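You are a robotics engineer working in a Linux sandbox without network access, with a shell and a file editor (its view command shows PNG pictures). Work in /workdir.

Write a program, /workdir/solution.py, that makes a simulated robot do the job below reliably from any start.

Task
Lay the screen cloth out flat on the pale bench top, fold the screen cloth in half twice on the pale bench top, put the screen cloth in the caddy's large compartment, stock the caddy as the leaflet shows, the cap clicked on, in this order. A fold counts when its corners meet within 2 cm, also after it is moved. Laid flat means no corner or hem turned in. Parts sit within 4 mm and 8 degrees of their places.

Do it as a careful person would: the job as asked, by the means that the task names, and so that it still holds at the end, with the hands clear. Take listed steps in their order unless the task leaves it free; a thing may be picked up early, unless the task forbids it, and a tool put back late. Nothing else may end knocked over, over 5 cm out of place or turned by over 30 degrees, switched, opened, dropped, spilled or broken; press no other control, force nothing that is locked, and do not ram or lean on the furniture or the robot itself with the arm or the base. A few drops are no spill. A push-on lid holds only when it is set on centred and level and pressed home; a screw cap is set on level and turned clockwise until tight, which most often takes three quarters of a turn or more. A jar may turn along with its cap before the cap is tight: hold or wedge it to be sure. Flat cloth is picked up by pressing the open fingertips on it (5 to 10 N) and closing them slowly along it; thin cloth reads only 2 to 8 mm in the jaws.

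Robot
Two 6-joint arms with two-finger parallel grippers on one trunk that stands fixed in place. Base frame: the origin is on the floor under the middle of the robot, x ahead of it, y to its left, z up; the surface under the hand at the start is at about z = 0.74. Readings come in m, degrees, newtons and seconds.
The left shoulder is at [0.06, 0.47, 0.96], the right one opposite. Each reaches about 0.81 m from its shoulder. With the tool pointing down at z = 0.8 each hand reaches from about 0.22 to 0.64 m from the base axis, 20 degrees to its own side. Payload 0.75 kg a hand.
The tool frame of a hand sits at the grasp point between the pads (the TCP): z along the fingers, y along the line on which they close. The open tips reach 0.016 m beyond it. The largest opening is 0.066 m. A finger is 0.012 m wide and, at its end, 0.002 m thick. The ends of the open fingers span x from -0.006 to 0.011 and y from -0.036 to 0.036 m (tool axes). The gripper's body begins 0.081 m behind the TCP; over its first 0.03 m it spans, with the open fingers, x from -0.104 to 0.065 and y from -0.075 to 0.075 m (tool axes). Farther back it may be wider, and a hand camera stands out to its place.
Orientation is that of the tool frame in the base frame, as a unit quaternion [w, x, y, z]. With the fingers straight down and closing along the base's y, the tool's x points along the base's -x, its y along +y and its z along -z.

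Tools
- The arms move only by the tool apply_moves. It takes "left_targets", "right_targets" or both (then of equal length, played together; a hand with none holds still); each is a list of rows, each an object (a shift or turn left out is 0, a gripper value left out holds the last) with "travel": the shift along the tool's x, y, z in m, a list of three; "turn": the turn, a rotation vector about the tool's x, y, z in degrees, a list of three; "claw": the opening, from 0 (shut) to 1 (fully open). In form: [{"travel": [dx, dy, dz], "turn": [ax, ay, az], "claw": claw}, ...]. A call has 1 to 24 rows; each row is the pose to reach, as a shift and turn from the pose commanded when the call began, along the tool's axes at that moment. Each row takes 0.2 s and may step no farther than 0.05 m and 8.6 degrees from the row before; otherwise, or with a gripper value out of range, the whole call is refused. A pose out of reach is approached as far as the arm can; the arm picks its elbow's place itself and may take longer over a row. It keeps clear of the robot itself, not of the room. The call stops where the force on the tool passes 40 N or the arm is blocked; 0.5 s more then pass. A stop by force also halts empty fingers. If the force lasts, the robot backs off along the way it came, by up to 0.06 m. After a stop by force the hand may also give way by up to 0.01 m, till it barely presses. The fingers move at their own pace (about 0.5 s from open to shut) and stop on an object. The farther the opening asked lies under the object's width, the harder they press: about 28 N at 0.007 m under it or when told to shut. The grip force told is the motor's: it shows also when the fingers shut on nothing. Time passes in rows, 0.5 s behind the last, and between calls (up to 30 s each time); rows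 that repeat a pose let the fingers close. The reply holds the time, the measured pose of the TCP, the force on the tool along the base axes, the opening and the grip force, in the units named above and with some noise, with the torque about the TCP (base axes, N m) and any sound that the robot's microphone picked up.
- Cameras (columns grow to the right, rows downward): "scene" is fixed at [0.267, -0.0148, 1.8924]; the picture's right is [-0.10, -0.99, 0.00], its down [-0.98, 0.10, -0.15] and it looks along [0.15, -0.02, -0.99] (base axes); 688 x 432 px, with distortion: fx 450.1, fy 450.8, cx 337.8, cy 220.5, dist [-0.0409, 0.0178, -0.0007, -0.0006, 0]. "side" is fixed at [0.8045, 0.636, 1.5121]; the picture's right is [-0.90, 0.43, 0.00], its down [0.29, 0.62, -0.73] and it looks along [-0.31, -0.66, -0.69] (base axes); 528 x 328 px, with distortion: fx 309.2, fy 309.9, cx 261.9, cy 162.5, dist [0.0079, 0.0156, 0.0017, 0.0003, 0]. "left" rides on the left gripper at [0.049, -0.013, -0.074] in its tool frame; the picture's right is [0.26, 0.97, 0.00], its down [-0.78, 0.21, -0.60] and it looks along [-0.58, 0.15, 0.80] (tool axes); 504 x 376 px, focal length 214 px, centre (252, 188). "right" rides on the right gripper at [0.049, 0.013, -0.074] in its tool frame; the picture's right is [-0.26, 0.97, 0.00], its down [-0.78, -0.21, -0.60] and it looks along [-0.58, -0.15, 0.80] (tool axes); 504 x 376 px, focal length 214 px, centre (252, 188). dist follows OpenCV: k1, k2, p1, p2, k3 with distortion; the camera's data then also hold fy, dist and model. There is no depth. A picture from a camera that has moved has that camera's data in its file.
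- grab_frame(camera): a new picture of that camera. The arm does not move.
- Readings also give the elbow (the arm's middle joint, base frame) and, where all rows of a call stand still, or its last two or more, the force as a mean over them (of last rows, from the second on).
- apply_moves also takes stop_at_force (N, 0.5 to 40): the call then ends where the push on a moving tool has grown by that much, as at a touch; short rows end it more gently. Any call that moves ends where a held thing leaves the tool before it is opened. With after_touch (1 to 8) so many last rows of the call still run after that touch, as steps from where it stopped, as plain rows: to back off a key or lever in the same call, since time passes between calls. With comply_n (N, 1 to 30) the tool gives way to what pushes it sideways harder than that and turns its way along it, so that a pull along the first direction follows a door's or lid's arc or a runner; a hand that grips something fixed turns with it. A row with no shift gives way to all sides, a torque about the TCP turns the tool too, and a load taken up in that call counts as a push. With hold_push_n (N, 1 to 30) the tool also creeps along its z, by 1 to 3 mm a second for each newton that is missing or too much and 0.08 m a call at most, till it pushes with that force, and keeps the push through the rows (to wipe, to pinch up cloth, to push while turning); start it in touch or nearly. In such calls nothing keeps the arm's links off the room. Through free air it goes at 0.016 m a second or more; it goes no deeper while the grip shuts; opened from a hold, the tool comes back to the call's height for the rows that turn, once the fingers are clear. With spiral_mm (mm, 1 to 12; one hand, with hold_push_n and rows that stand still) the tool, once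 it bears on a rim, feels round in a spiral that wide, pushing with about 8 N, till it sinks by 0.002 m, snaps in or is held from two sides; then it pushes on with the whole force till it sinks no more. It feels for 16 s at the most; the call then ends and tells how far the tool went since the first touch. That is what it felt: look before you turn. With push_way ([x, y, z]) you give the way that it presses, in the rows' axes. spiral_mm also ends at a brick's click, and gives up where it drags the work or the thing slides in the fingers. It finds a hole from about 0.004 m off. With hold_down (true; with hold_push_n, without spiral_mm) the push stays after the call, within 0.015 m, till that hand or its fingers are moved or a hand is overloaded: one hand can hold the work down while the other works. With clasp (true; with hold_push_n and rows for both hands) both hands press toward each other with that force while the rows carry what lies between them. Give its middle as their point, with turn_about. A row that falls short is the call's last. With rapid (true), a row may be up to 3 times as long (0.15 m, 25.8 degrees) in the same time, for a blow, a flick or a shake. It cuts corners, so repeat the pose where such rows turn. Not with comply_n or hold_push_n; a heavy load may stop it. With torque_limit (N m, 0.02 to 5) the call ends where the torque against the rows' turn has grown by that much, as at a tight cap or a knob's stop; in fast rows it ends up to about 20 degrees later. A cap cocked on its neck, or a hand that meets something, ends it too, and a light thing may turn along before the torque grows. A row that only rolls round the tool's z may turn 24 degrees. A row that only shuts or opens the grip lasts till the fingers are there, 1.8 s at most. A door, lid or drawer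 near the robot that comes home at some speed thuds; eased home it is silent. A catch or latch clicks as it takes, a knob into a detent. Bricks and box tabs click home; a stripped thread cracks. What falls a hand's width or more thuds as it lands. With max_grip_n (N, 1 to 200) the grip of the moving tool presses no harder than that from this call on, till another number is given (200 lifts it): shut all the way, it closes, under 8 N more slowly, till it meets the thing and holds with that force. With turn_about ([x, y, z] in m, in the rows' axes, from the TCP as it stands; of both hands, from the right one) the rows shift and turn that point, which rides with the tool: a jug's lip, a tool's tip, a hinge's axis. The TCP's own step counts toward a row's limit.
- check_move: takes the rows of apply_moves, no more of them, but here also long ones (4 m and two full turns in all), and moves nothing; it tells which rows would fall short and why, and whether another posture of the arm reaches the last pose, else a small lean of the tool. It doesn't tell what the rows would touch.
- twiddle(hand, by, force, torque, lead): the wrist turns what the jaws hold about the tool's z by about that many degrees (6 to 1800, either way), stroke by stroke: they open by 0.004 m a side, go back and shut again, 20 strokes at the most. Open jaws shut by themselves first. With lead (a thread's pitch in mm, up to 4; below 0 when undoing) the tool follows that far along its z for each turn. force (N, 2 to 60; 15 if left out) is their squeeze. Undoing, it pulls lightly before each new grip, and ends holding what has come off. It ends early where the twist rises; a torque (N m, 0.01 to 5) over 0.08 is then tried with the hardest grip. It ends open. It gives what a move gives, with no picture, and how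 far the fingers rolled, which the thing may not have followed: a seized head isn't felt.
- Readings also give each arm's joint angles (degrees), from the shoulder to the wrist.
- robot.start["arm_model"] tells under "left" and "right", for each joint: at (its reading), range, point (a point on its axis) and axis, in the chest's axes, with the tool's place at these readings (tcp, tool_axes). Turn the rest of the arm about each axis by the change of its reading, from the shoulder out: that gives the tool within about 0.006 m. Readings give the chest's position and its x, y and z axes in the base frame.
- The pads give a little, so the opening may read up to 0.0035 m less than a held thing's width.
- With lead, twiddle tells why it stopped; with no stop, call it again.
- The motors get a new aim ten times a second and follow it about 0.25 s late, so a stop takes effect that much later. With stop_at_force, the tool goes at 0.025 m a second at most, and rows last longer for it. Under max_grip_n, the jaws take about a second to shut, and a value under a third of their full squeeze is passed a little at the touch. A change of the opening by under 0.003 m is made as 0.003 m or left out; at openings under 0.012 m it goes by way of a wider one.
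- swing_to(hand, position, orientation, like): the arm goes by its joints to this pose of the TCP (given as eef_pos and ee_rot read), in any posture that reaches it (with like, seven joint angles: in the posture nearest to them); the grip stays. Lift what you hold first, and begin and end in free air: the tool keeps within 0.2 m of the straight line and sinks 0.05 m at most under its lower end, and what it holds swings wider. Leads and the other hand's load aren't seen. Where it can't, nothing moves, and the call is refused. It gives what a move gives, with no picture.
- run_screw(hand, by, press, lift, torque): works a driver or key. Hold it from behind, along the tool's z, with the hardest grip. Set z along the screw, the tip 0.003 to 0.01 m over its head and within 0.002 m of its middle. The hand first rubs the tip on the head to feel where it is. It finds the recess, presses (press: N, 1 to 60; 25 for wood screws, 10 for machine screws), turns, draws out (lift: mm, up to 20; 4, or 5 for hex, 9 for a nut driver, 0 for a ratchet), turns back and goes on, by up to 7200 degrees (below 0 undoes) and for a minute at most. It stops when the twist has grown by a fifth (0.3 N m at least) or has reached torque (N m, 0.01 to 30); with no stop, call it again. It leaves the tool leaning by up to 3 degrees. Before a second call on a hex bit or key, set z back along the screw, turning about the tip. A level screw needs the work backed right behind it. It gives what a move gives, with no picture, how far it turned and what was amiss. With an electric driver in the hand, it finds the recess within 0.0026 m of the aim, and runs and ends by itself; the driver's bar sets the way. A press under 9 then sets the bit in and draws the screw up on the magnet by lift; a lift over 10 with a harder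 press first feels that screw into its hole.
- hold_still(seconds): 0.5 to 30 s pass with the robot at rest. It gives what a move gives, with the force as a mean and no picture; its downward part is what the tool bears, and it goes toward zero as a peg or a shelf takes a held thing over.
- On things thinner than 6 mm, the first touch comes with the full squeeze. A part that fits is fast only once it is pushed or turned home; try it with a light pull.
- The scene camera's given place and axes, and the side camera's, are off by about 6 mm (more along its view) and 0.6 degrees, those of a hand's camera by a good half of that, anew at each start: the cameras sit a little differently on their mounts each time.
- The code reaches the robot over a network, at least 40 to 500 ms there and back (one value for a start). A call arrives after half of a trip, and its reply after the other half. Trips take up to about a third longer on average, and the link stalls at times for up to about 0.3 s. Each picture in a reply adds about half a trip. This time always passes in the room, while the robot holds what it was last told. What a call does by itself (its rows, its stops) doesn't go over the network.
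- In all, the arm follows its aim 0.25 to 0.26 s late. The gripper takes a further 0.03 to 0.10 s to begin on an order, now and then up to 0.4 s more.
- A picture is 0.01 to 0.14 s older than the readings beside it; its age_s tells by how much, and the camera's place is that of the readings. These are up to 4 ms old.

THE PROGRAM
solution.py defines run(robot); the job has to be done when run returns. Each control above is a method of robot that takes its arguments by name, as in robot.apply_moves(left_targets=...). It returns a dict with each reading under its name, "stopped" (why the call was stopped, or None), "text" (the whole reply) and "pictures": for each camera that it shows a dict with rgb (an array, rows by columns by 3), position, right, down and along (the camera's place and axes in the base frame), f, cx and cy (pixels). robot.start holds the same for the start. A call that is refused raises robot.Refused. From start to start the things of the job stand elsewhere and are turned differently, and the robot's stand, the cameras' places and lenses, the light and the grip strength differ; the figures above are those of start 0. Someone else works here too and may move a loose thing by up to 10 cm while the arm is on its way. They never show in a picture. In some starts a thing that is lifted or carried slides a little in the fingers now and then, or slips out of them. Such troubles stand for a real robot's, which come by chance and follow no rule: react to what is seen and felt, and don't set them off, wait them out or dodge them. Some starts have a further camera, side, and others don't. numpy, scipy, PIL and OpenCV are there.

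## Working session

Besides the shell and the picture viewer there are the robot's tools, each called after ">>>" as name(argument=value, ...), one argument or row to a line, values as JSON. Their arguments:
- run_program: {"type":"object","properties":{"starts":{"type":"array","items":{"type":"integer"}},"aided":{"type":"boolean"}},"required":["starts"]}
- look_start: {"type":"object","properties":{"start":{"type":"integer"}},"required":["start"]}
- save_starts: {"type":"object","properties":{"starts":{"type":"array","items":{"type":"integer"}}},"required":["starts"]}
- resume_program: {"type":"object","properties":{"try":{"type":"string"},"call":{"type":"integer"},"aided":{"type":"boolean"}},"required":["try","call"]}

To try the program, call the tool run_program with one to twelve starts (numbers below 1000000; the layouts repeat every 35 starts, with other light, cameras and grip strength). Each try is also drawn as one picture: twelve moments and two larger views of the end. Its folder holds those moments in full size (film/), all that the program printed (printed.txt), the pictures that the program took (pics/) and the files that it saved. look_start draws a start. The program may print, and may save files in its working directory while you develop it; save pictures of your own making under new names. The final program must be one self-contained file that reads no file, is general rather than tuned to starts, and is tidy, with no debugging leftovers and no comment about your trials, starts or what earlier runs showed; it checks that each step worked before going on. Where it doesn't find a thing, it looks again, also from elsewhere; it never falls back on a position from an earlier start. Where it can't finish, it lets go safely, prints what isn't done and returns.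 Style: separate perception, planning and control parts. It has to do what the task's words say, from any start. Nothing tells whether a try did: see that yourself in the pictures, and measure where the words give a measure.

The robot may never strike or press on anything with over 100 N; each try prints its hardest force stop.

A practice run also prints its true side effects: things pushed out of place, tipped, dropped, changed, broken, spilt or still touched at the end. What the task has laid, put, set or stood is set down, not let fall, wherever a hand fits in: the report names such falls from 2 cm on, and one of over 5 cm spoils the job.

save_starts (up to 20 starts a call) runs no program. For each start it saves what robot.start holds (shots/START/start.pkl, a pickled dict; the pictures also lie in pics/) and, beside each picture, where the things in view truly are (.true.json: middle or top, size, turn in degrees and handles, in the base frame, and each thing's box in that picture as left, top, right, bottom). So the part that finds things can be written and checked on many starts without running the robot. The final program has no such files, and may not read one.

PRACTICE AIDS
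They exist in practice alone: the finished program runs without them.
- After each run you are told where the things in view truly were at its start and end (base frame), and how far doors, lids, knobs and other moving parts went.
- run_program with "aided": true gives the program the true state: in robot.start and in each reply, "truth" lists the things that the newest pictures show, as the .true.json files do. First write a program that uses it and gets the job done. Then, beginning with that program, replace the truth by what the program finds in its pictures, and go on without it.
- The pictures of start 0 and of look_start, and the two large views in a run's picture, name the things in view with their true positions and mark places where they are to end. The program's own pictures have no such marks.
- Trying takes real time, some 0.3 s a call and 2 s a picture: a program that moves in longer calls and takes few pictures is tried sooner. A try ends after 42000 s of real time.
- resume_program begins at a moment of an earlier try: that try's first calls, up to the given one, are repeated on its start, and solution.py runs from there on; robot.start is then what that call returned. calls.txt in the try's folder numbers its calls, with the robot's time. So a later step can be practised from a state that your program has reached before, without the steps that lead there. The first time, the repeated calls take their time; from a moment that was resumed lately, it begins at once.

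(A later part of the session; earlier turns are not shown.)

```bash
cd /workdir/dev; grep -h "VARIANT\|TR \|\] w \|LAYERS\|rror\|ishap" ../runs/09[6-9]_start43/log.txt | cut -d' ' -f3- | cut -c1-150; rm -f ../view/a.png; python3 z.py 4 '09[6-9]_start43/s*left*' '09[6-9]_start43/s*down*'
```

```text
VARIANT (58, 35, 35, 40, 12, 15, 115)
TR down u [ 105  106 -117 -115] v [104 105 106 107] z [3 1 7 8] max 223 xy 223 top 0.796 w [0.0046, 0.0395]
w [0.0046, 0.0068]
LAYERS u [116 128 165 149] v [82 72 59 68] z [3 1 8 2] max 54 top 0.766 share 1.11 [158.5, 167.0]
VARIANT (58, 30, 35, 40, 12, 15, 112)
TR down u [ 121  124 -124 -123] v [116 117 111 112] z [3 1 7 9] max 248 xy 248 top 0.789 w [0.0034, 0.0395]
w [0.0034, 0.0034]
LAYERS u [145 153 154 146] v [56 49 60 65] z [2 1 6 6] max 18 top 0.756 share 1.06 [155.0, 157.4]
VARIANT (46, 35, 35, 40, 12, 9, 118)
TR down u [ 126  127 -124 -123] v [ 97  97 103 105] z [3 1 6 8] max 251 xy 251 top 0.791 w [0.0023, 0.0395]
w [0.0023, 0.0038]
LAYERS u [138 143 161 140] v [62 59 48 63] z [2 2 7 6] max 28 top 0.769 share 1.04 [151.6, 162.3]
VARIANT (52, 35, 35, 40, 12, 21, 110)
TR down u [ 119  127 -126 -122] v [109 108 104 107] z [2 1 7 6] max 253 xy 253 top 0.793 w [0.0019, 0.0395]
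w [0.0019, 0.0027]
LAYERS u [141  79 140 145] v [  63 -130  -73   59] z [2 8 1 2] max 202 top 0.78 share 1.30 [176.7, 220.2]
```

View /workdir/view/a.png

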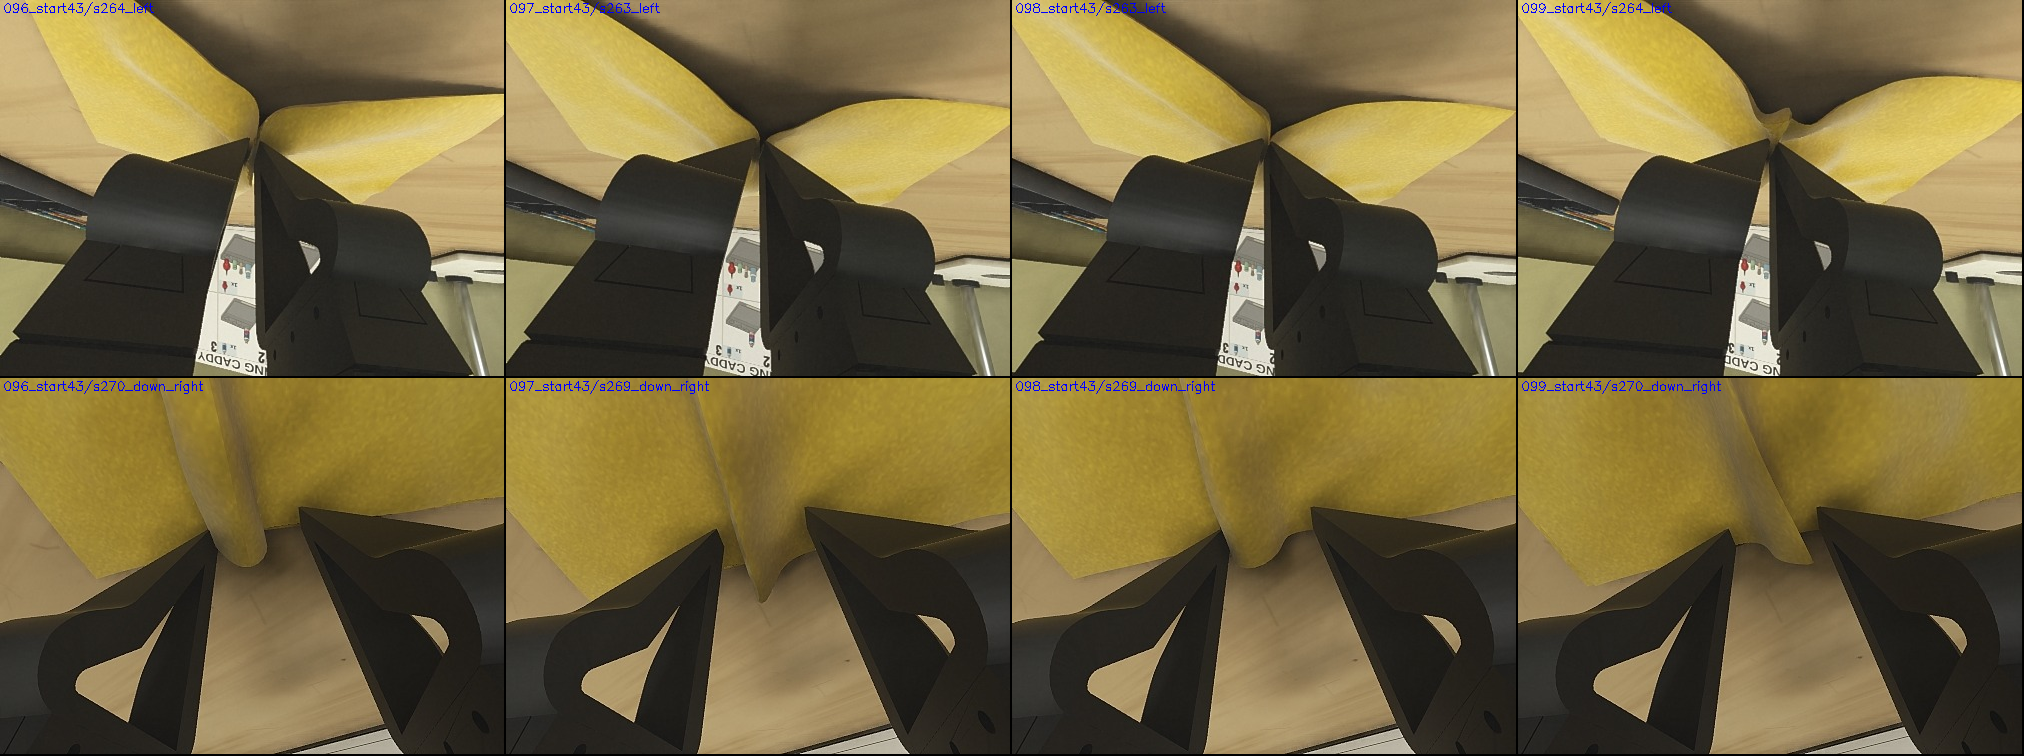

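```bash
cd /workdir; wc -l src/*.py; diff -r src src_ctx18; cat src/34_plan_folds.py
```

```text
    28 src/00_head.py
   289 src/10_geometry.py
    76 src/20_percept_base.py
   200 src/21_calibration.py
   175 src/22_cloth_view.py
   339 src/23_things_view.py
   159 src/24_bench.py
    84 src/30_plan_base.py
   211 src/31_plan_hands.py
   209 src/32_plan_parts.py
   258 src/33_plan_cloth.py
   138 src/34_plan_folds.py
   273 src/50_control.py
   158 src/51_cloth_skills.py
   221 src/52_part_skills.py
    35 src/60_setup.py
   168 src/62_part_jobs.py
   193 src/63_cloth_jobs.py
    78 src/64_fold_jobs.py
    42 src/70_run.py
  3334 total
diff -r src/34_plan_folds.py src_ctx18/34_plan_folds.py
12d11
< RIDGE_GATHER = 0.058                          # the width of cloth that is gathered into that ridge
98c97
<         first = Pinch(fold + INSET * inward, yaw, tilt, RIDGE_GATHER)
---
>         first = Pinch(fold + 0.015 * inward, yaw, tilt, 0.046)


# ======================================================================================
# Planning: folding the cloth and taking it to the caddy
#
# For each fold both hands lift the cloth by the ends of the line on which it is to
# fold, so that the halves hang side by side, and lay it down trailing.
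# ======================================================================================

FOLD_HANG, SPINE_HANG = 0.129, 0.126          # how far the cloth hangs below the fingertips in the first and the second fold
RIDGE_LIFT, RIDGE_DRAWS = 0.015, (0.035, 0.026) # how high and how far the doubled cloth is drawn, so that it rises in a ridge
RIDGE_GATHER = 0.058                          # the width of cloth that is gathered into that ridge
RIDGE_SPAN = 0.115                            # between the hands on that ridge
DOUBLED_SHAPE = [(0.045, 0.12), (0.02, 0.147), (-0.135, 0.147), (-0.135, -0.147), (0.02, -0.147), (0.045, -0.12)]      # with room to draw it
SCOOP_WIDTHS = np.linspace(0.05, 0, 11)
# Stations of the hand that draws the folded cloth: how far to the left of the compartment's middle, how high, how far rolled
UP_TO_CADDY = [(0.23, 0.045, 45), (0.2, 0.013, 45)]
INTO_CADDY = [(0.11, 0.06, 45), (-0.03, 0.055, 45), (-0.058, 0.02, 32)]


def ways_about(best, ways):
    return {way: ((way - best) / 18) ** 2 for way in ways}


def drawing_out(hang):
    """Ways back from the end, and heights, along which a doubled cloth is drawn over the bench, taut, before it is lowered."""
    return [(hang + 0.095, hang + 0.012), (hang + 0.03, hang - 0.018), (0.088, hang - 0.034), (0.042, 0.058), (0.0, 0.012)]


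def slipped_out(pose):
    return pose.shifted(-0.05 * pose.axes[:, 2])


def tipping_over(path, way, angle):
    """The path with the hand tipping over towards the heading way as it sinks, so that the fold in its fingers lies down."""
    shares = [np.clip((BENCH_Z + 0.1 - pose.tip[2]) / 0.08, 0, 1) for pose in path]
    turn = np.radians(angle) * np.r_[direction(way + 90), 0]
    return [Pose.with_tip(pose.tip, turn_matrix(share * turn) @ pose.axes) for pose, share in zip(path, shares)]


def tipped_far(errors, paths, way, solids):
    """The paths with each hand tipping over as far as it can."""
    for side in SIDES[::-1]:
        for angle in range(45, 0, -5):
            option = {**paths, side: tipping_over(paths[side], way, angle)}
            whole = {hand: [*path, path[-1], slipped_out(path[-1])] for hand, path in option.items()}
            if all(reach_left(errors[side], pose) > 1 for pose in whole[side]) and paths_clear(whole, solids):
                paths = option
                log('tipped', side, angle)  #D
                break
    return paths


def plan_hang_and_lay(errors, bench, grips, lifted, trail, tilts=(0, 0)):
    """Paths that raise the cloth by two pinches, lifted so high already, and lay it down on a trail; and their heading."""
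    key, twists = bar_between(grips, lifted)
    top = np.r_[key[:2], BENCH_Z + trail.steps[0][1] + 0.033, key[3:]]
    rising = bar_paths(errors, [key, top], twists, tilts)
    if paths_clear(rising, bench.solids()) and (lay := plan_bar_lay(errors, bench, top, twists, trail, tilts)):
        laying = tipped_far(errors, *lay, bench.solids())
        return {side: rising[side] + laying[side] for side in SIDES}, lay[1]
    return None


def second_fold_strain(bench, ends, way):
    """What it costs the hands to get at the line of the second fold, if the first is laid down at these places."""
    left, right = (lean_to_reach(side, at_height(ends - back * direction(way), BENCH_Z)) for side, back in zip(SIDES, (0, 0.085)))
    room = np.min([solid.beside(ends + 0.09 * direction(way)) for solid in TRUNK + bench.standing()], axis=0)
    return sum(np.maximum(excess, 0) ** 2 for excess in ((left - 8) / 6, (right + 5) / 5, (0.11 - room) / 0.01))


def plan_first_fold(errors, bench):
    """Pinches at the two ends of a middle line of the flat cloth, paths that lay it down doubled, and their heading.
    It is laid aslant, so that both hands can get at the line of the second fold."""
    frame, options = bench.cloth.frame(), []
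    middles = (frame + np.roll(frame, 1, 0)) / 2
    for ends in middles[[[0, 2], [2, 0], [1, 3], [3, 1]]]:
        along = unit(ends[1] - ends[0])
        spots = [Spot(end + 0.014 * way, heading(along), 0, 0.04) for end, way in zip(ends, (along, -along))]
        options += itertools.islice(pinch_pairs(errors, spots, bench.solids()), 4)
    trail = Trail(drawing_out(FOLD_HANG), DOUBLED_SHAPE, ways_about(145, range(130, 171, 8)), partial(second_fold_strain, bench))
    for grips in sorted(options, key=lambda grips: sum(grip.cost for grip in grips.values())):
        if lay := plan_hang_and_lay(errors, bench, grips, 0.035, trail):
            return grips, *lay
    return None


def beside_ridge(errors, grip):
    """From where the right hand comes to the ridge, past the left one."""
    return replace(grip, place=grip.place + 0.12 * direction(grip.yaw - 90)).hovering(errors)


def spine_grips(errors, bench, fold, inward):
    """The ways to take the line of the second fold, best first: the left hand's pinch by the first fold,
    and both hands' grips on the ridge that it has drawn. The hands lean apart to make room."""
    yaw, solids = heading(inward), bench.solids()
    for draw, roll, tilt in itertools.product(RIDGE_DRAWS, (0, -10), (30, 35, 25, 40, 45)):
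        first = Pinch(fold + INSET * inward, yaw, tilt, RIDGE_GATHER)
        drawn = first.place - draw * inward
        grips = {"left": replace(first, place=drawn), "right": Pinch(drawn + RIDGE_SPAN * inward, yaw, tilt - 37, 0.04, roll=roll)}
        if (first.possible(errors["left"], solids) and all(grip.possible(errors[side], solids) for side, grip in grips.items())
                and transit({"left": grips["left"].above(RIDGE_LIFT), "right": stowed("right")},
                            {"right": beside_ridge(errors["right"], grips["right"])}, 0.25)):
            yield first, grips


def plan_second_fold(errors, bench):
    """The left hand's pinch, both hands' grips on the ridge, paths that lay the cloth down with its spine
    towards the caddy, and their heading."""
    near = bench.corner[0] + 0.18, max(bench.caddy.middle[1] + 0.29, -0.08)
    trail = Trail(drawing_out(SPINE_HANG), sheet_shape(0.125, 0.135), ways_about(-100, range(-131, -90, 8)),
                  lambda ends, _: (length(ends - near) / 0.08) ** 2)
    for first, grips in spine_grips(errors, bench, *bench.cloth.side_facing(bench.fold_faces)):
        if lay := plan_hang_and_lay(errors, bench, grips, RIDGE_LIFT, trail, [grip.tilt for grip in grips.values()]):
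            log('F2 plan', mm(first.place), round(first.yaw), [g.tilt for g in grips.values()], [mm(p[-1].tip[:2]) for p in lay[0].values()], lay[1])  #D
            return first, grips, *lay
    return None


def slanted(place, height, way, roll):
    """The key for a hand that draws the cloth towards the heading way, rolled so that its fingers point back along it."""
    return [*place, BENCH_Z + height, way + 90, 0, -roll]


def plan_spine_draw(errors, bench, stations):
    """The poses in which the closing fingers take the middle of the spine, the lower one sliding under it, and a path
    that draws the cloth through the stations. It never hangs free, and the drag evens out its layers."""
    middle, inward = bench.cloth.side_facing(bench.fold_faces)
    spine, way, box = middle - bench.cloth.depth(middle)[0] * inward, heading(-inward), bench.compartment()
    for roll in (45, 40, 35, 30, 25):
        closing = [slanted(spine + (0.024 - out) * inward, max(0.003 + up, 0.007), way, roll)
                   for out, up in np.outer(SCOOP_WIDTHS / 2, direction(roll))]
        keys = [slanted(box.place((0, across)), height, box.yaw - 90, min(roll, most)) for across, height, most in stations]
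        paths = [hand_path(errors, rows) for rows in (closing, filled_in([closing[-1], slanted(spine, 0.05, way, roll), *keys]))]
        if all(paths_clear({errors.side: path}, bench.solids(), 0.002) for path in paths):
            log('carry plan', mm(spine), round(way), roll)  #D
            return paths
    return None
```

```bash
cd /workdir; cat src/64_fold_jobs.py; cat src/70_run.py
```

```text
# ======================================================================================
# The job: folding the cloth and putting it in the caddy
# ======================================================================================

def fold_once(rig, bench):
    grips, paths, way = needed(plan_first_fold(rig.errors, bench))
    pinch(rig, grips)
    follow(rig, paths)
    slip_out(rig, SIDES)
    bench.fold_faces = direction(way)


def fold_again(rig, bench):
    first, grips, paths, way = needed(plan_second_fold(rig.errors, bench))
    pinch(rig, {"left": first}, RIDGE_LIFT)
    rig.move("left", grips["left"].above(RIDGE_LIFT), speed=0.06)
    take_ridge(rig, "right", grips["right"])
    film(rig, "both", ["side"])  #D
    follow(rig, paths)
    slip_out(rig, SIDES)
    bench.fold_faces = direction(way)
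    look_at_cloth(rig, bench)
    mid_hook(bench)  #D
    if lies_folded(bench.cloth, 2, leeway=0.01):
        draw_by_spine(rig, bench, UP_TO_CADDY)


def draw_by_spine(rig, bench, stations):
    closing, path = needed(plan_spine_draw(rig.errors["right"], bench, stations))
    scoop(rig, "right", closing)
    follow(rig, {"right": path})
    slip_out(rig, ["right"])
    rig.move("right", rig.arms["right"].goal.shifted(UP * (SAFE_Z - rig.arms["right"].goal.tip[2])))
    bench.fold_faces = direction(bench.caddy.yaw - 90)


def put_in_caddy(rig, bench):
    draw_by_spine(rig, bench, INTO_CADDY)


def lies_in_caddy(bench, leeway=0.0):
    return lies_folded(bench.cloth, 2, leeway) and bench.compartment().beside(bench.cloth.points).max() < 0.004


CLOTH_STEPS = [     # what is to be done, how, and what shows that it is done
    ("lay the cloth out flat", lay_flat, lambda bench: lies_flat(bench.cloth, CURL)),
    ("fold it in half", fold_once, lambda bench: lies_folded(bench.cloth, 1)),
    ("fold it in half again", fold_again, lambda bench: lies_folded(bench.cloth, 2) and lies_clear(bench)),
    ("put it in the caddy", put_in_caddy, lies_in_caddy)]


def put_cloth_away(rig, bench, done):
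    """Go through the steps on the cloth, noting them in a list. A step that fails is tried again
    if the cloth still lies as before; otherwise the work on the cloth begins anew."""
    look_at_cloth(rig, bench)
    failures = in_a_row = 0
    while len(done) < len(CLOTH_STEPS):
        name, step, shows = CLOTH_STEPS[len(done)]
        try:
            step(rig, bench)
            look_at_cloth(rig, bench)
            log('STEP', name, shows(bench), mm(bench.cloth.box()))  #D
            if not shows(bench):
                raise Mishap("the cloth does not lie as it should")
            done.append(name)
            in_a_row = 0
            stage_hook(rig, bench, len(done))  #D
        except Mishap as mishap:
            log('MISHAP', name, mishap)  #D
            put_down_anyhow(rig, bench)
            look_at_cloth(rig, bench)
            failures, in_a_row = failures + 1, in_a_row + 1
            if failures > 16:
                raise Trouble(mishap)
            if done and (in_a_row > 2 or not CLOTH_STEPS[len(done) - 1][2](bench)):
                done.clear()


# ======================================================================================
# The job: from start to end
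# ======================================================================================

def still_to_do(bench, done):
    """What is not done, in words."""
    return ([name for name, _, _ in CLOTH_STEPS if name not in done]
            + [f"put the {part.name} in its place" for part in STOCKING_ORDER if not bench or part not in bench.seated])


def wind_down(rig, bench):
    """Set down whatever is still held and take the hands away."""
    try:
        if bench:
            put_down_anyhow(rig, bench)
        rig.stow(*SIDES)
    except Trouble as trouble:
        print(f"The hands could not be taken away: {trouble}.")


def run(robot):
    rig, bench, done = Rig(robot), None, []
    rig = begin(robot)  #D
    try:
        bench = find_bench(rig, get_ready(rig))
        checkpoint(rig, 'ready')  #D
        for part in PARTS:
            search(rig, bench, part)
        put_cloth_away(rig, bench, done)
        stock_caddy(rig, bench)
        look_at_cloth(rig, bench)
        if not lies_in_caddy(bench, leeway=0.003):
            done.pop()
    except Trouble as trouble:
        log('TROUBLE', traceback.format_exc())  #D
        print(f"Stopped: {trouble}.")
        wind_down(rig, bench)
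    left = still_to_do(bench, done)
    log('END', left, 'real %.0f' % (time.time() - T0))  #D
    print(f"Not done: {'; '.join(left)}." if left else "The job is done.")
```

```bash
cd /workdir; cat src/63_cloth_jobs.py
```

```text
# ======================================================================================
# The job: the cloth
# ======================================================================================

def hang_up(rig, bench, grips):
    """Lift the cloth by two pinches and pull it taut. Give the bar's key, the hands' twists and the ways to lay it down:
    it has to trail on the side of the hands on which it lay, or else the hem between them would be turned in."""
    paths, key = raising_bar(rig.errors, bench, grips)
    start, twists = bar_between(grips)
    beyond = (bench.cloth.middle - start[:2]) @ direction(start[3] + 90)
    pinch(rig, grips)
    follow(rig, paths)
    key = stretch(rig, key, twists)
    clog('hang')  #D
    return key, twists, TOWARDS if key[4] < 0.33 and beyond > 0 else AWAY


def needed(plan):
    if plan is None:
        raise Mishap("the hands have no way to do that with the cloth")
    return plan


def stretch_and_lay(rig, bench, grips):
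    """Hang the cloth up by two tips and lay it down; give the places where it was let go."""
    key, twists, ways = hang_up(rig, bench, grips)
    hang = 0.26 if abs(key[4] - HEM_GAP) < 0.03 else 0.21 if key[4] > 0.33 else 0.29
    follow(rig, needed(plan_bar_lay(rig.errors, bench, key, twists, Trail(paying_out(hang), sheet_shape(key[4], hang), ways)))[0])
    log('DID shallow', 'towards' if ways is TOWARDS else 'away', 'gap %.0f' % (1000 * key[4]))  #D
    return release(rig, SIDES)


def lay_smoothly(rig, bench, grips, last_held, turn_over):
    """Hang the cloth up by two pinches well inside a hem, and lay it down so that the flap beyond them falls outwards;
    or lay it down the other way, on its face."""
    hidden = np.clip(CLOTH_SIDE * (1 - bench.cloth.share), 0, 0.05)
    held_before = (cdist([grip.place for grip in grips.values()], last_held) < 0.09).any(1).all()
    flap, hang = DEEP_INSET - DEEP_OPENING / 2 + (0.6 if held_before else 0.15) * hidden, CLOTH_SIDE - DEEP_INSET - DEEP_OPENING / 2
    key, twists, ways = hang_up(rig, bench, grips)
    if turn_over:
        trail = Trail(paying_out(hang), sheet_shape(key[4], hang), AWAY if ways is TOWARDS else TOWARDS)
    else:
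        steps = np.subtract(paying_out(hang, flap + 0.017) + [(0, flap + 0.008)], [0.7 * flap, 0])
        trail = Trail([*steps, (0, 0.008)], sheet_shape(key[4], hang + 0.01, flap + 0.05), ways)
    follow(rig, needed(plan_bar_lay(rig.errors, bench, key, twists, trail))[0])
    log('DID', 'Flip' if turn_over else 'deep', 'towards' if ways is TOWARDS else 'away', 'gap %.0f flap %.0f' % (1000 * key[4], 1000 * flap))  #D
    return release(rig, SIDES)


def hang_and_lay(rig, grips, paths):
    pinch(rig, grips)
    follow(rig, paths)
    log('DID strip')  #D
    return release(rig, list(grips))


def pull_out_pleats(rig, bench):
    """Pull the cloth taut along its slack lines. A line that does not give ends in a hem that is turned in."""
    in_vain = []
    for _ in range(6):
        before = bench.cloth
        if before.share < 0.55 or not (pull := plan_pull(rig.errors, bench, in_vain)):
            return
        draw_along(rig, *pull[1:])
        log('DID pull', mm(pull[0]))  #D
        look_at_cloth(rig, bench)
        along = unit(pull[0][1] - pull[0][0])
        if bench.cloth.spread(along) < before.spread(along) + 0.0006:
            in_vain.append(pull[0])


def stroke_corners(rig, bench):
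    """Stroke each corner that falls short by a little, for as long as that brings it out."""
    in_vain = [bench.cloth.middle]
    for _ in range(8):
        before, corners = bench.cloth, bench.cloth.full_corners()
        lacks = -before.depth(corners)
        corners = corners[(lacks > 0.0062) & (lacks < 0.03) & (cdist(corners, in_vain).min(1) > 0.1)]
        if before.share < 0.93 or not len(corners):
            return
        if plan := plan_stroke(rig.errors, bench, corners[0]):
            stroke(rig, *plan)
            log('DID k', mm(corners[0]))  #D
            look_at_cloth(rig, bench)
        if bench.cloth.depth(corners[0]) < before.depth(corners[0]) + 0.0025:
            in_vain.append(corners[0])


def smooth(rig, bench):
    """Mend what can be mended without lifting the cloth."""
    pull_out_pleats(rig, bench)
    slide_clear(rig, bench)
    stroke_corners(rig, bench)


def slide_clear(rig, bench):
    """Draw a cloth that is all but flat off the bench's edge and off the things beside it."""
    for _ in range(2):
        if bench.cloth.share > 0.9 and not lies_clear(bench) and (slide := plan_slide(rig.errors, bench)):
            draw_along(rig, *slide[1:])
            log('DID slide')  #D
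            look_at_cloth(rig, bench)


def lies_clear(bench):
    return room_at(bench, bench.cloth.points).min() > 0.001


def look_at_cloth(rig, bench):
    """See how the cloth lies. If it is not on the bench it may cling to a hand: open each over the bench and look again."""
    clear_room(rig, bench)
    for side in SIDES:
        if bench.cloth is None:
            rig.fetch(side, over_work_area(rig.arms[side].errors, bench, SAFE_Z + 0.15), rig.arms[side].opening)
            rig.move(side, over_work_area(rig.arms[side].errors, bench, BENCH_Z + 0.07))
            rig.grip({side: FULL_OPENING})
            clear_room(rig, bench)
    if bench.cloth is None:
        raise Trouble("the cloth cannot be found")
    csnap(bench.scene, bench, 'f%d' % next(SNAPS))  #D


@dataclass
class Progress:
    """How the spreading has gone of late."""
    last_held: np.ndarray       # places on the cloth that are not to be taken next
    mishaps: int = 0
    stalls: int = 0             # lays in a row after which the cloth was still doubled
    near_misses: int = 0        # lays in a row after which it was all but flat
    leeway: float = 0.0         # for its corners; it grows when they alone keep falling short

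    def note_lay(self, held, cloth):
        self.last_held, self.mishaps = held, 0
        self.stalls = self.stalls + 1 if cloth.share < 0.55 else 0
        self.near_misses = self.near_misses % 2 + (cloth.share > 0.92 and not lies_flat(cloth, self.leeway))
        if lies_flat(cloth, TUCK) and not lies_flat(cloth, self.leeway):
            self.near_misses, self.leeway = 2, min(self.leeway + CURL / 4, CURL)


def closed_corners(bench):
    """The corners of a folded cloth's outline that are not corners of the cloth itself."""
    if bench.fold_faces is None:
        return np.zeros((0, 2))
    corners, quartered = bench.cloth.points[bench.cloth.corners()], bench.cloth.share < 0.33
    openness = corners @ direction(heading(bench.fold_faces) + (135 if quartered else 180))
    return corners[np.argsort(openness)[:3 if quartered else 2]]


def spread_once(rig, bench, progress):
    """Lift the cloth and lay it down again, in the best way that it offers; give the places where it was let go.
    If it is all but flat and stays so, a corner is tucked under: then it is turned over, so that the corner can be stroked out."""
    held, turn_over = progress.last_held, progress.near_misses == 2
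    if grips := plan_deep_hold(rig.errors, bench, held, progress.mishaps):
        held = lay_smoothly(rig, bench, grips, held, turn_over)
        look_at_cloth(rig, bench)
        if not turn_over:
            smooth(rig, bench)
        return held
    if grips := plan_two_hands(rig.errors, bench, held, 0.007 * (max(progress.stalls - 2, 0) % 4)):
        held = stretch_and_lay(rig, bench, grips)
    elif plan := plan_one_hand(rig.errors, bench, held, progress.mishaps):
        held = hang_and_lay(rig, *plan)
    elif bench.berth < 0.15:
        bench.berth += 0.06
    else:
        raise Trouble("no hand can get at the cloth")
    look_at_cloth(rig, bench)
    if lies_flat(bench.cloth, TUCK) or bench.cloth.share > 0.88 and bench.cloth.depth(bench.cloth.frame()).min() > -0.011:
        smooth(rig, bench)
    return held


def lay_flat(rig, bench, attempts=45):
    """Work on the cloth till it lies flat where the hands can fold it."""
    progress = Progress(closed_corners(bench))
    if bench.cloth.share > 0.8:
        smooth(rig, bench)
    for _ in range(attempts):
        if lies_flat(bench.cloth, progress.leeway) and lies_clear(bench) and plan_first_fold(rig.errors, bench):
            return
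        try:
            progress.note_lay(spread_once(rig, bench, progress), bench.cloth)
        except Mishap as mishap:
            log('MISHAP', mishap)  #D
            progress.mishaps += 1
            if progress.mishaps > 2:
                progress.last_held = np.array([arm.pose.tip[:2] for arm in rig.arms.values()])
            put_down_anyhow(rig, bench)
            look_at_cloth(rig, bench)
    if not lies_flat(bench.cloth, CURL):
        raise Trouble("the cloth could not be laid out flat")
```

```bash
cd /workdir; cat src/22_cloth_view.py
```

```text
# ======================================================================================
# Perception: the cloth's outline
# ======================================================================================

CLOTH_SIDE = 0.294
CLOTH_Z = BENCH_Z + 0.002
CURL, TUCK = 0.004, 0.02          # the leeway for a corner that curls, and for one that is turned in


def yellowness(view):
    """How much less blue than the bench top each warm pixel is: 0 on the wood, up to 0.6 on the cloth."""
    if "yellow" not in view.cache:
        tint = tints(view)
        warm = (tint[..., 0] > -0.16) & (tint[..., 0] < 0.24) & (tint[..., 2] > -1.3)
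        view.cache["yellow"] = (1 - np.exp(-tint[..., 1])) * warm
    return view.cache["yellow"]


def cloth_mask(view, grid, z=CLOTH_Z):
    """The cloth on a map. Its sheen makes some folds pale, so the border is set by the yellow next to it."""
    yellow = remap(yellowness(view), grid.pixels(view, z))
    pixel = (view.pose.place[2] - z) / view.focal[0] / grid.cell
    rough = yellow > 0.13
    mask = shrink(rough, 2.2 * pixel) | (rough & (yellow > 0.5 * cv2.dilate(yellow, disc(2.5 * pixel))))
    return grow(shrink(mask, 0.002 / grid.cell), 0.002 / grid.cell), yellow


def polygon_area(points):
    x, y = points.T
    return 0.5 * float(x @ np.roll(y, -1) - y @ np.roll(x, -1))


def resampled(ring, step):
    """Evenly spaced points along a closed line."""
    ring = np.vstack([ring, ring[:1]])
    way = np.r_[0, np.cumsum(length(np.diff(ring, axis=0)))]
    marks = np.linspace(0, way[-1], max(int(way[-1] / step), 8), endpoint=False)
    return np.stack([np.interp(marks, way, ring[:, k]) for k in range(2)], -1)


def crossing(*lines):
    """Where the straight lines through two sets of points meet."""
    normals = np.array([np.linalg.svd(points - points.mean(0))[2][1] for points in lines])
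    return np.linalg.lstsq(normals, [normal @ points.mean(0) for normal, points in zip(normals, lines)], rcond=None)[0]


class Outline:
    """The cloth's outline on the bench, anticlockwise."""
    STEP = 0.002

    def __init__(self, points):
        self.points = resampled(points if polygon_area(points) > 0 else points[::-1], self.STEP)
        self.area = polygon_area(self.points)
        self.share = self.area / CLOTH_SIDE ** 2
        moments = cv2.moments(self.points.astype(np.float32) * 1000)
        self.middle = np.array([moments["m10"], moments["m01"]]) / moments["m00"] / 1000

    def along(self, index, way):
        """The point so far along the outline from the point with that index."""
        return self.points[(index + int(round(way / self.STEP))) % len(self.points)]

    def nearest(self, point):
        return int(length(self.points - point[:2]).argmin())

    def depth(self, points):
        """How far inside the outline each point lies; negative outside."""
        ring = (self.points * 1000).astype(np.float32)
        return np.array([cv2.pointPolygonTest(ring, (float(x), float(y)), True)
                         for x, y in np.atleast_2d(points)[:, :2] * 1000]) / 1000

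    def angles(self, span):
        """The inner angle at each point, between the points span before and behind it."""
        index = np.arange(len(self.points))
        back, ahead = self.along(index, -span) - self.points, self.along(index, span) - self.points
        return np.degrees(np.arctan2(ahead[:, 0] * back[:, 1] - ahead[:, 1] * back[:, 0], (back * ahead).sum(1))) % 360

    def tips(self, span=0.03, widest=135):
        """The indices of the outline's sharp points, sharpest first."""
        angles, reach = self.angles(span), int(span / self.STEP)
        around_each = np.min([np.roll(angles, shift) for shift in range(-reach, reach + 1)], axis=0)
        return sorted(np.flatnonzero((angles <= around_each) & (angles < widest)), key=lambda i: angles[i])

    def outward(self, index, span=0.03):
        """The direction in which the outline points at a tip, or faces on an edge."""
        chord = unit(self.points[index] - self.along(index, -span)) + unit(self.along(index, span) - self.points[index])
        return unit([chord[1], -chord[0]])

    def bulge(self, first, second):
        """How far the outline strays from the straight line between two of its points, on the straighter side."""
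        low, high = sorted((first, second))
        along = unit(self.points[high] - self.points[low])
        off = abs((self.points - self.points[low]) @ [-along[1], along[0]])
        return float(min(off[low:high + 1].max(), np.r_[off[high:], off[:low + 1]].max()))

    def corners(self):
        """The indices of the four points that lie farthest into the corners of the smallest box round the outline."""
        angle = cv2.minAreaRect(self.points.astype(np.float32) * 1000)[2]
        return [int((self.points @ direction(angle + 45 + 90 * k)).argmax()) for k in range(4)]

    def box(self):
        """The width and the length of the smallest box round the outline."""
        return np.sort(cv2.minAreaRect(self.points.astype(np.float32) * 1000)[1]) / 1000

    def spread(self, way):
        """How widely the outline is spread in a direction."""
        return float(np.std(self.points @ way))

    def stretch(self, index, first, last):
        """The points from so far to so far along the outline from the point with that index."""
        return self.points[(index + np.arange(int(first / self.STEP), int(last / self.STEP) + 1)) % len(self.points)]

    def full_corner(self, index, near=0.035, far=0.09):
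        """Where the straight stretches of outline before and behind a corner would meet."""
        return crossing(self.stretch(index, -far, -near), self.stretch(index, near, far))

    def frame(self):
        """The corners of the four straight lines through the middles of the sides."""
        corners, count = self.corners(), len(self.points)
        spans = [(after - index) % count * self.STEP for index, after in zip(corners, np.roll(corners, -1))]
        sides = [self.stretch(index, 0.17 * span, 0.83 * span) for index, span in zip(corners, spans)]
        return np.array([crossing(sides[k - 1], sides[k]) for k in range(4)])

    def weave(self):
        """The ends of five lines from side to side, in each of the two directions of the weave."""
        frame, lines = self.frame(), []
        for a, b, c, d in (frame, np.roll(frame, 1, 0)):
            for ends in np.linspace([a, d], [b, c], 11)[1::2]:
                lines.append(ends + self.depth(ends)[:, None] * unit(ends - ends[::-1]))
        return np.reshape(lines, (2, 5, 2, 2))

    def side_facing(self, way):
        """The middle of the side that faces a direction, and the way in from there."""
        frame = self.frame()
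        sides = [((frame[k] + frame[k - 1]) / 2, direction(heading(frame[k] - frame[k - 1]) + 90)) for k in range(4)]
        return min(sides, key=lambda side: side[1] @ way)

    def full_corners(self):
        return np.array([self.full_corner(index) for index in self.corners()])

    def sides(self):
        """The lengths of the sides between those corners, and how far the outline strays from each."""
        corners = self.corners()
        pairs = list(zip(corners, corners[1:] + corners[:1]))
        return np.array([(length(self.points[a] - self.points[b]), self.bulge(a, b)) for a, b in pairs]).T


def lies_flat(cloth, leeway=0.0):
    """Whether the outline is that of the whole square, with all its hems out and its corners short by the leeway at most."""
    corners = cloth.full_corners()
    return (cloth.share > 0.93 and length(corners - np.roll(corners, 1, 0)).min() > CLOTH_SIDE - 0.017
            and cloth.depth(corners).min() > -0.0085 - leeway and cloth.sides()[1].max() < 0.012 + leeway)


def lies_folded(cloth, folds, leeway=0.0):
    """Whether the outline is that of the square folded in half so often; a layer that is out of line widens or skews it."""
    size, corners = np.array([CLOTH_SIDE / 2, CLOTH_SIDE / folds]), cloth.full_corners()
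    sides = np.sort(length(corners - np.roll(corners, 1, 0))) - np.repeat(size, 2)
    diagonal = length(corners[:2] - corners[2:]).max() - length(size)
    most = (0.007, 0.0105)[folds - 1] + leeway
    return (-0.014 - leeway < sides.min() and sides.max() < most and -0.004 - leeway < diagonal < most - 0.001
            and cloth.depth(corners).min() > -0.0115 - leeway and abs(cloth.share * 2 ** folds - 1) < 0.07 + 8 * leeway)


def see_cloth(view, floor_at, z=CLOTH_Z):
    """The outline of the largest yellow patch on the bench, or None."""
    grid = Grid(np.array([0.1, -0.75]), np.array([0.9, 0.65]), 0.001)
    mask, yellow = cloth_mask(view, grid, z)
    patches = [patch for patch in blobs(mask, smallest=6000)
               if np.percentile(yellow[patch], 90) > 0.25 and (floor_at(grid.xy[patch]) > 0).mean() > 0.6]
    if not patches:
        return None
    ring = max(cv2.findContours(patches[0].astype(np.uint8), cv2.RETR_EXTERNAL, cv2.CHAIN_APPROX_NONE)[0], key=len)
    return Outline(grid.place(ring[:, 0, ::-1].astype(float)))
```

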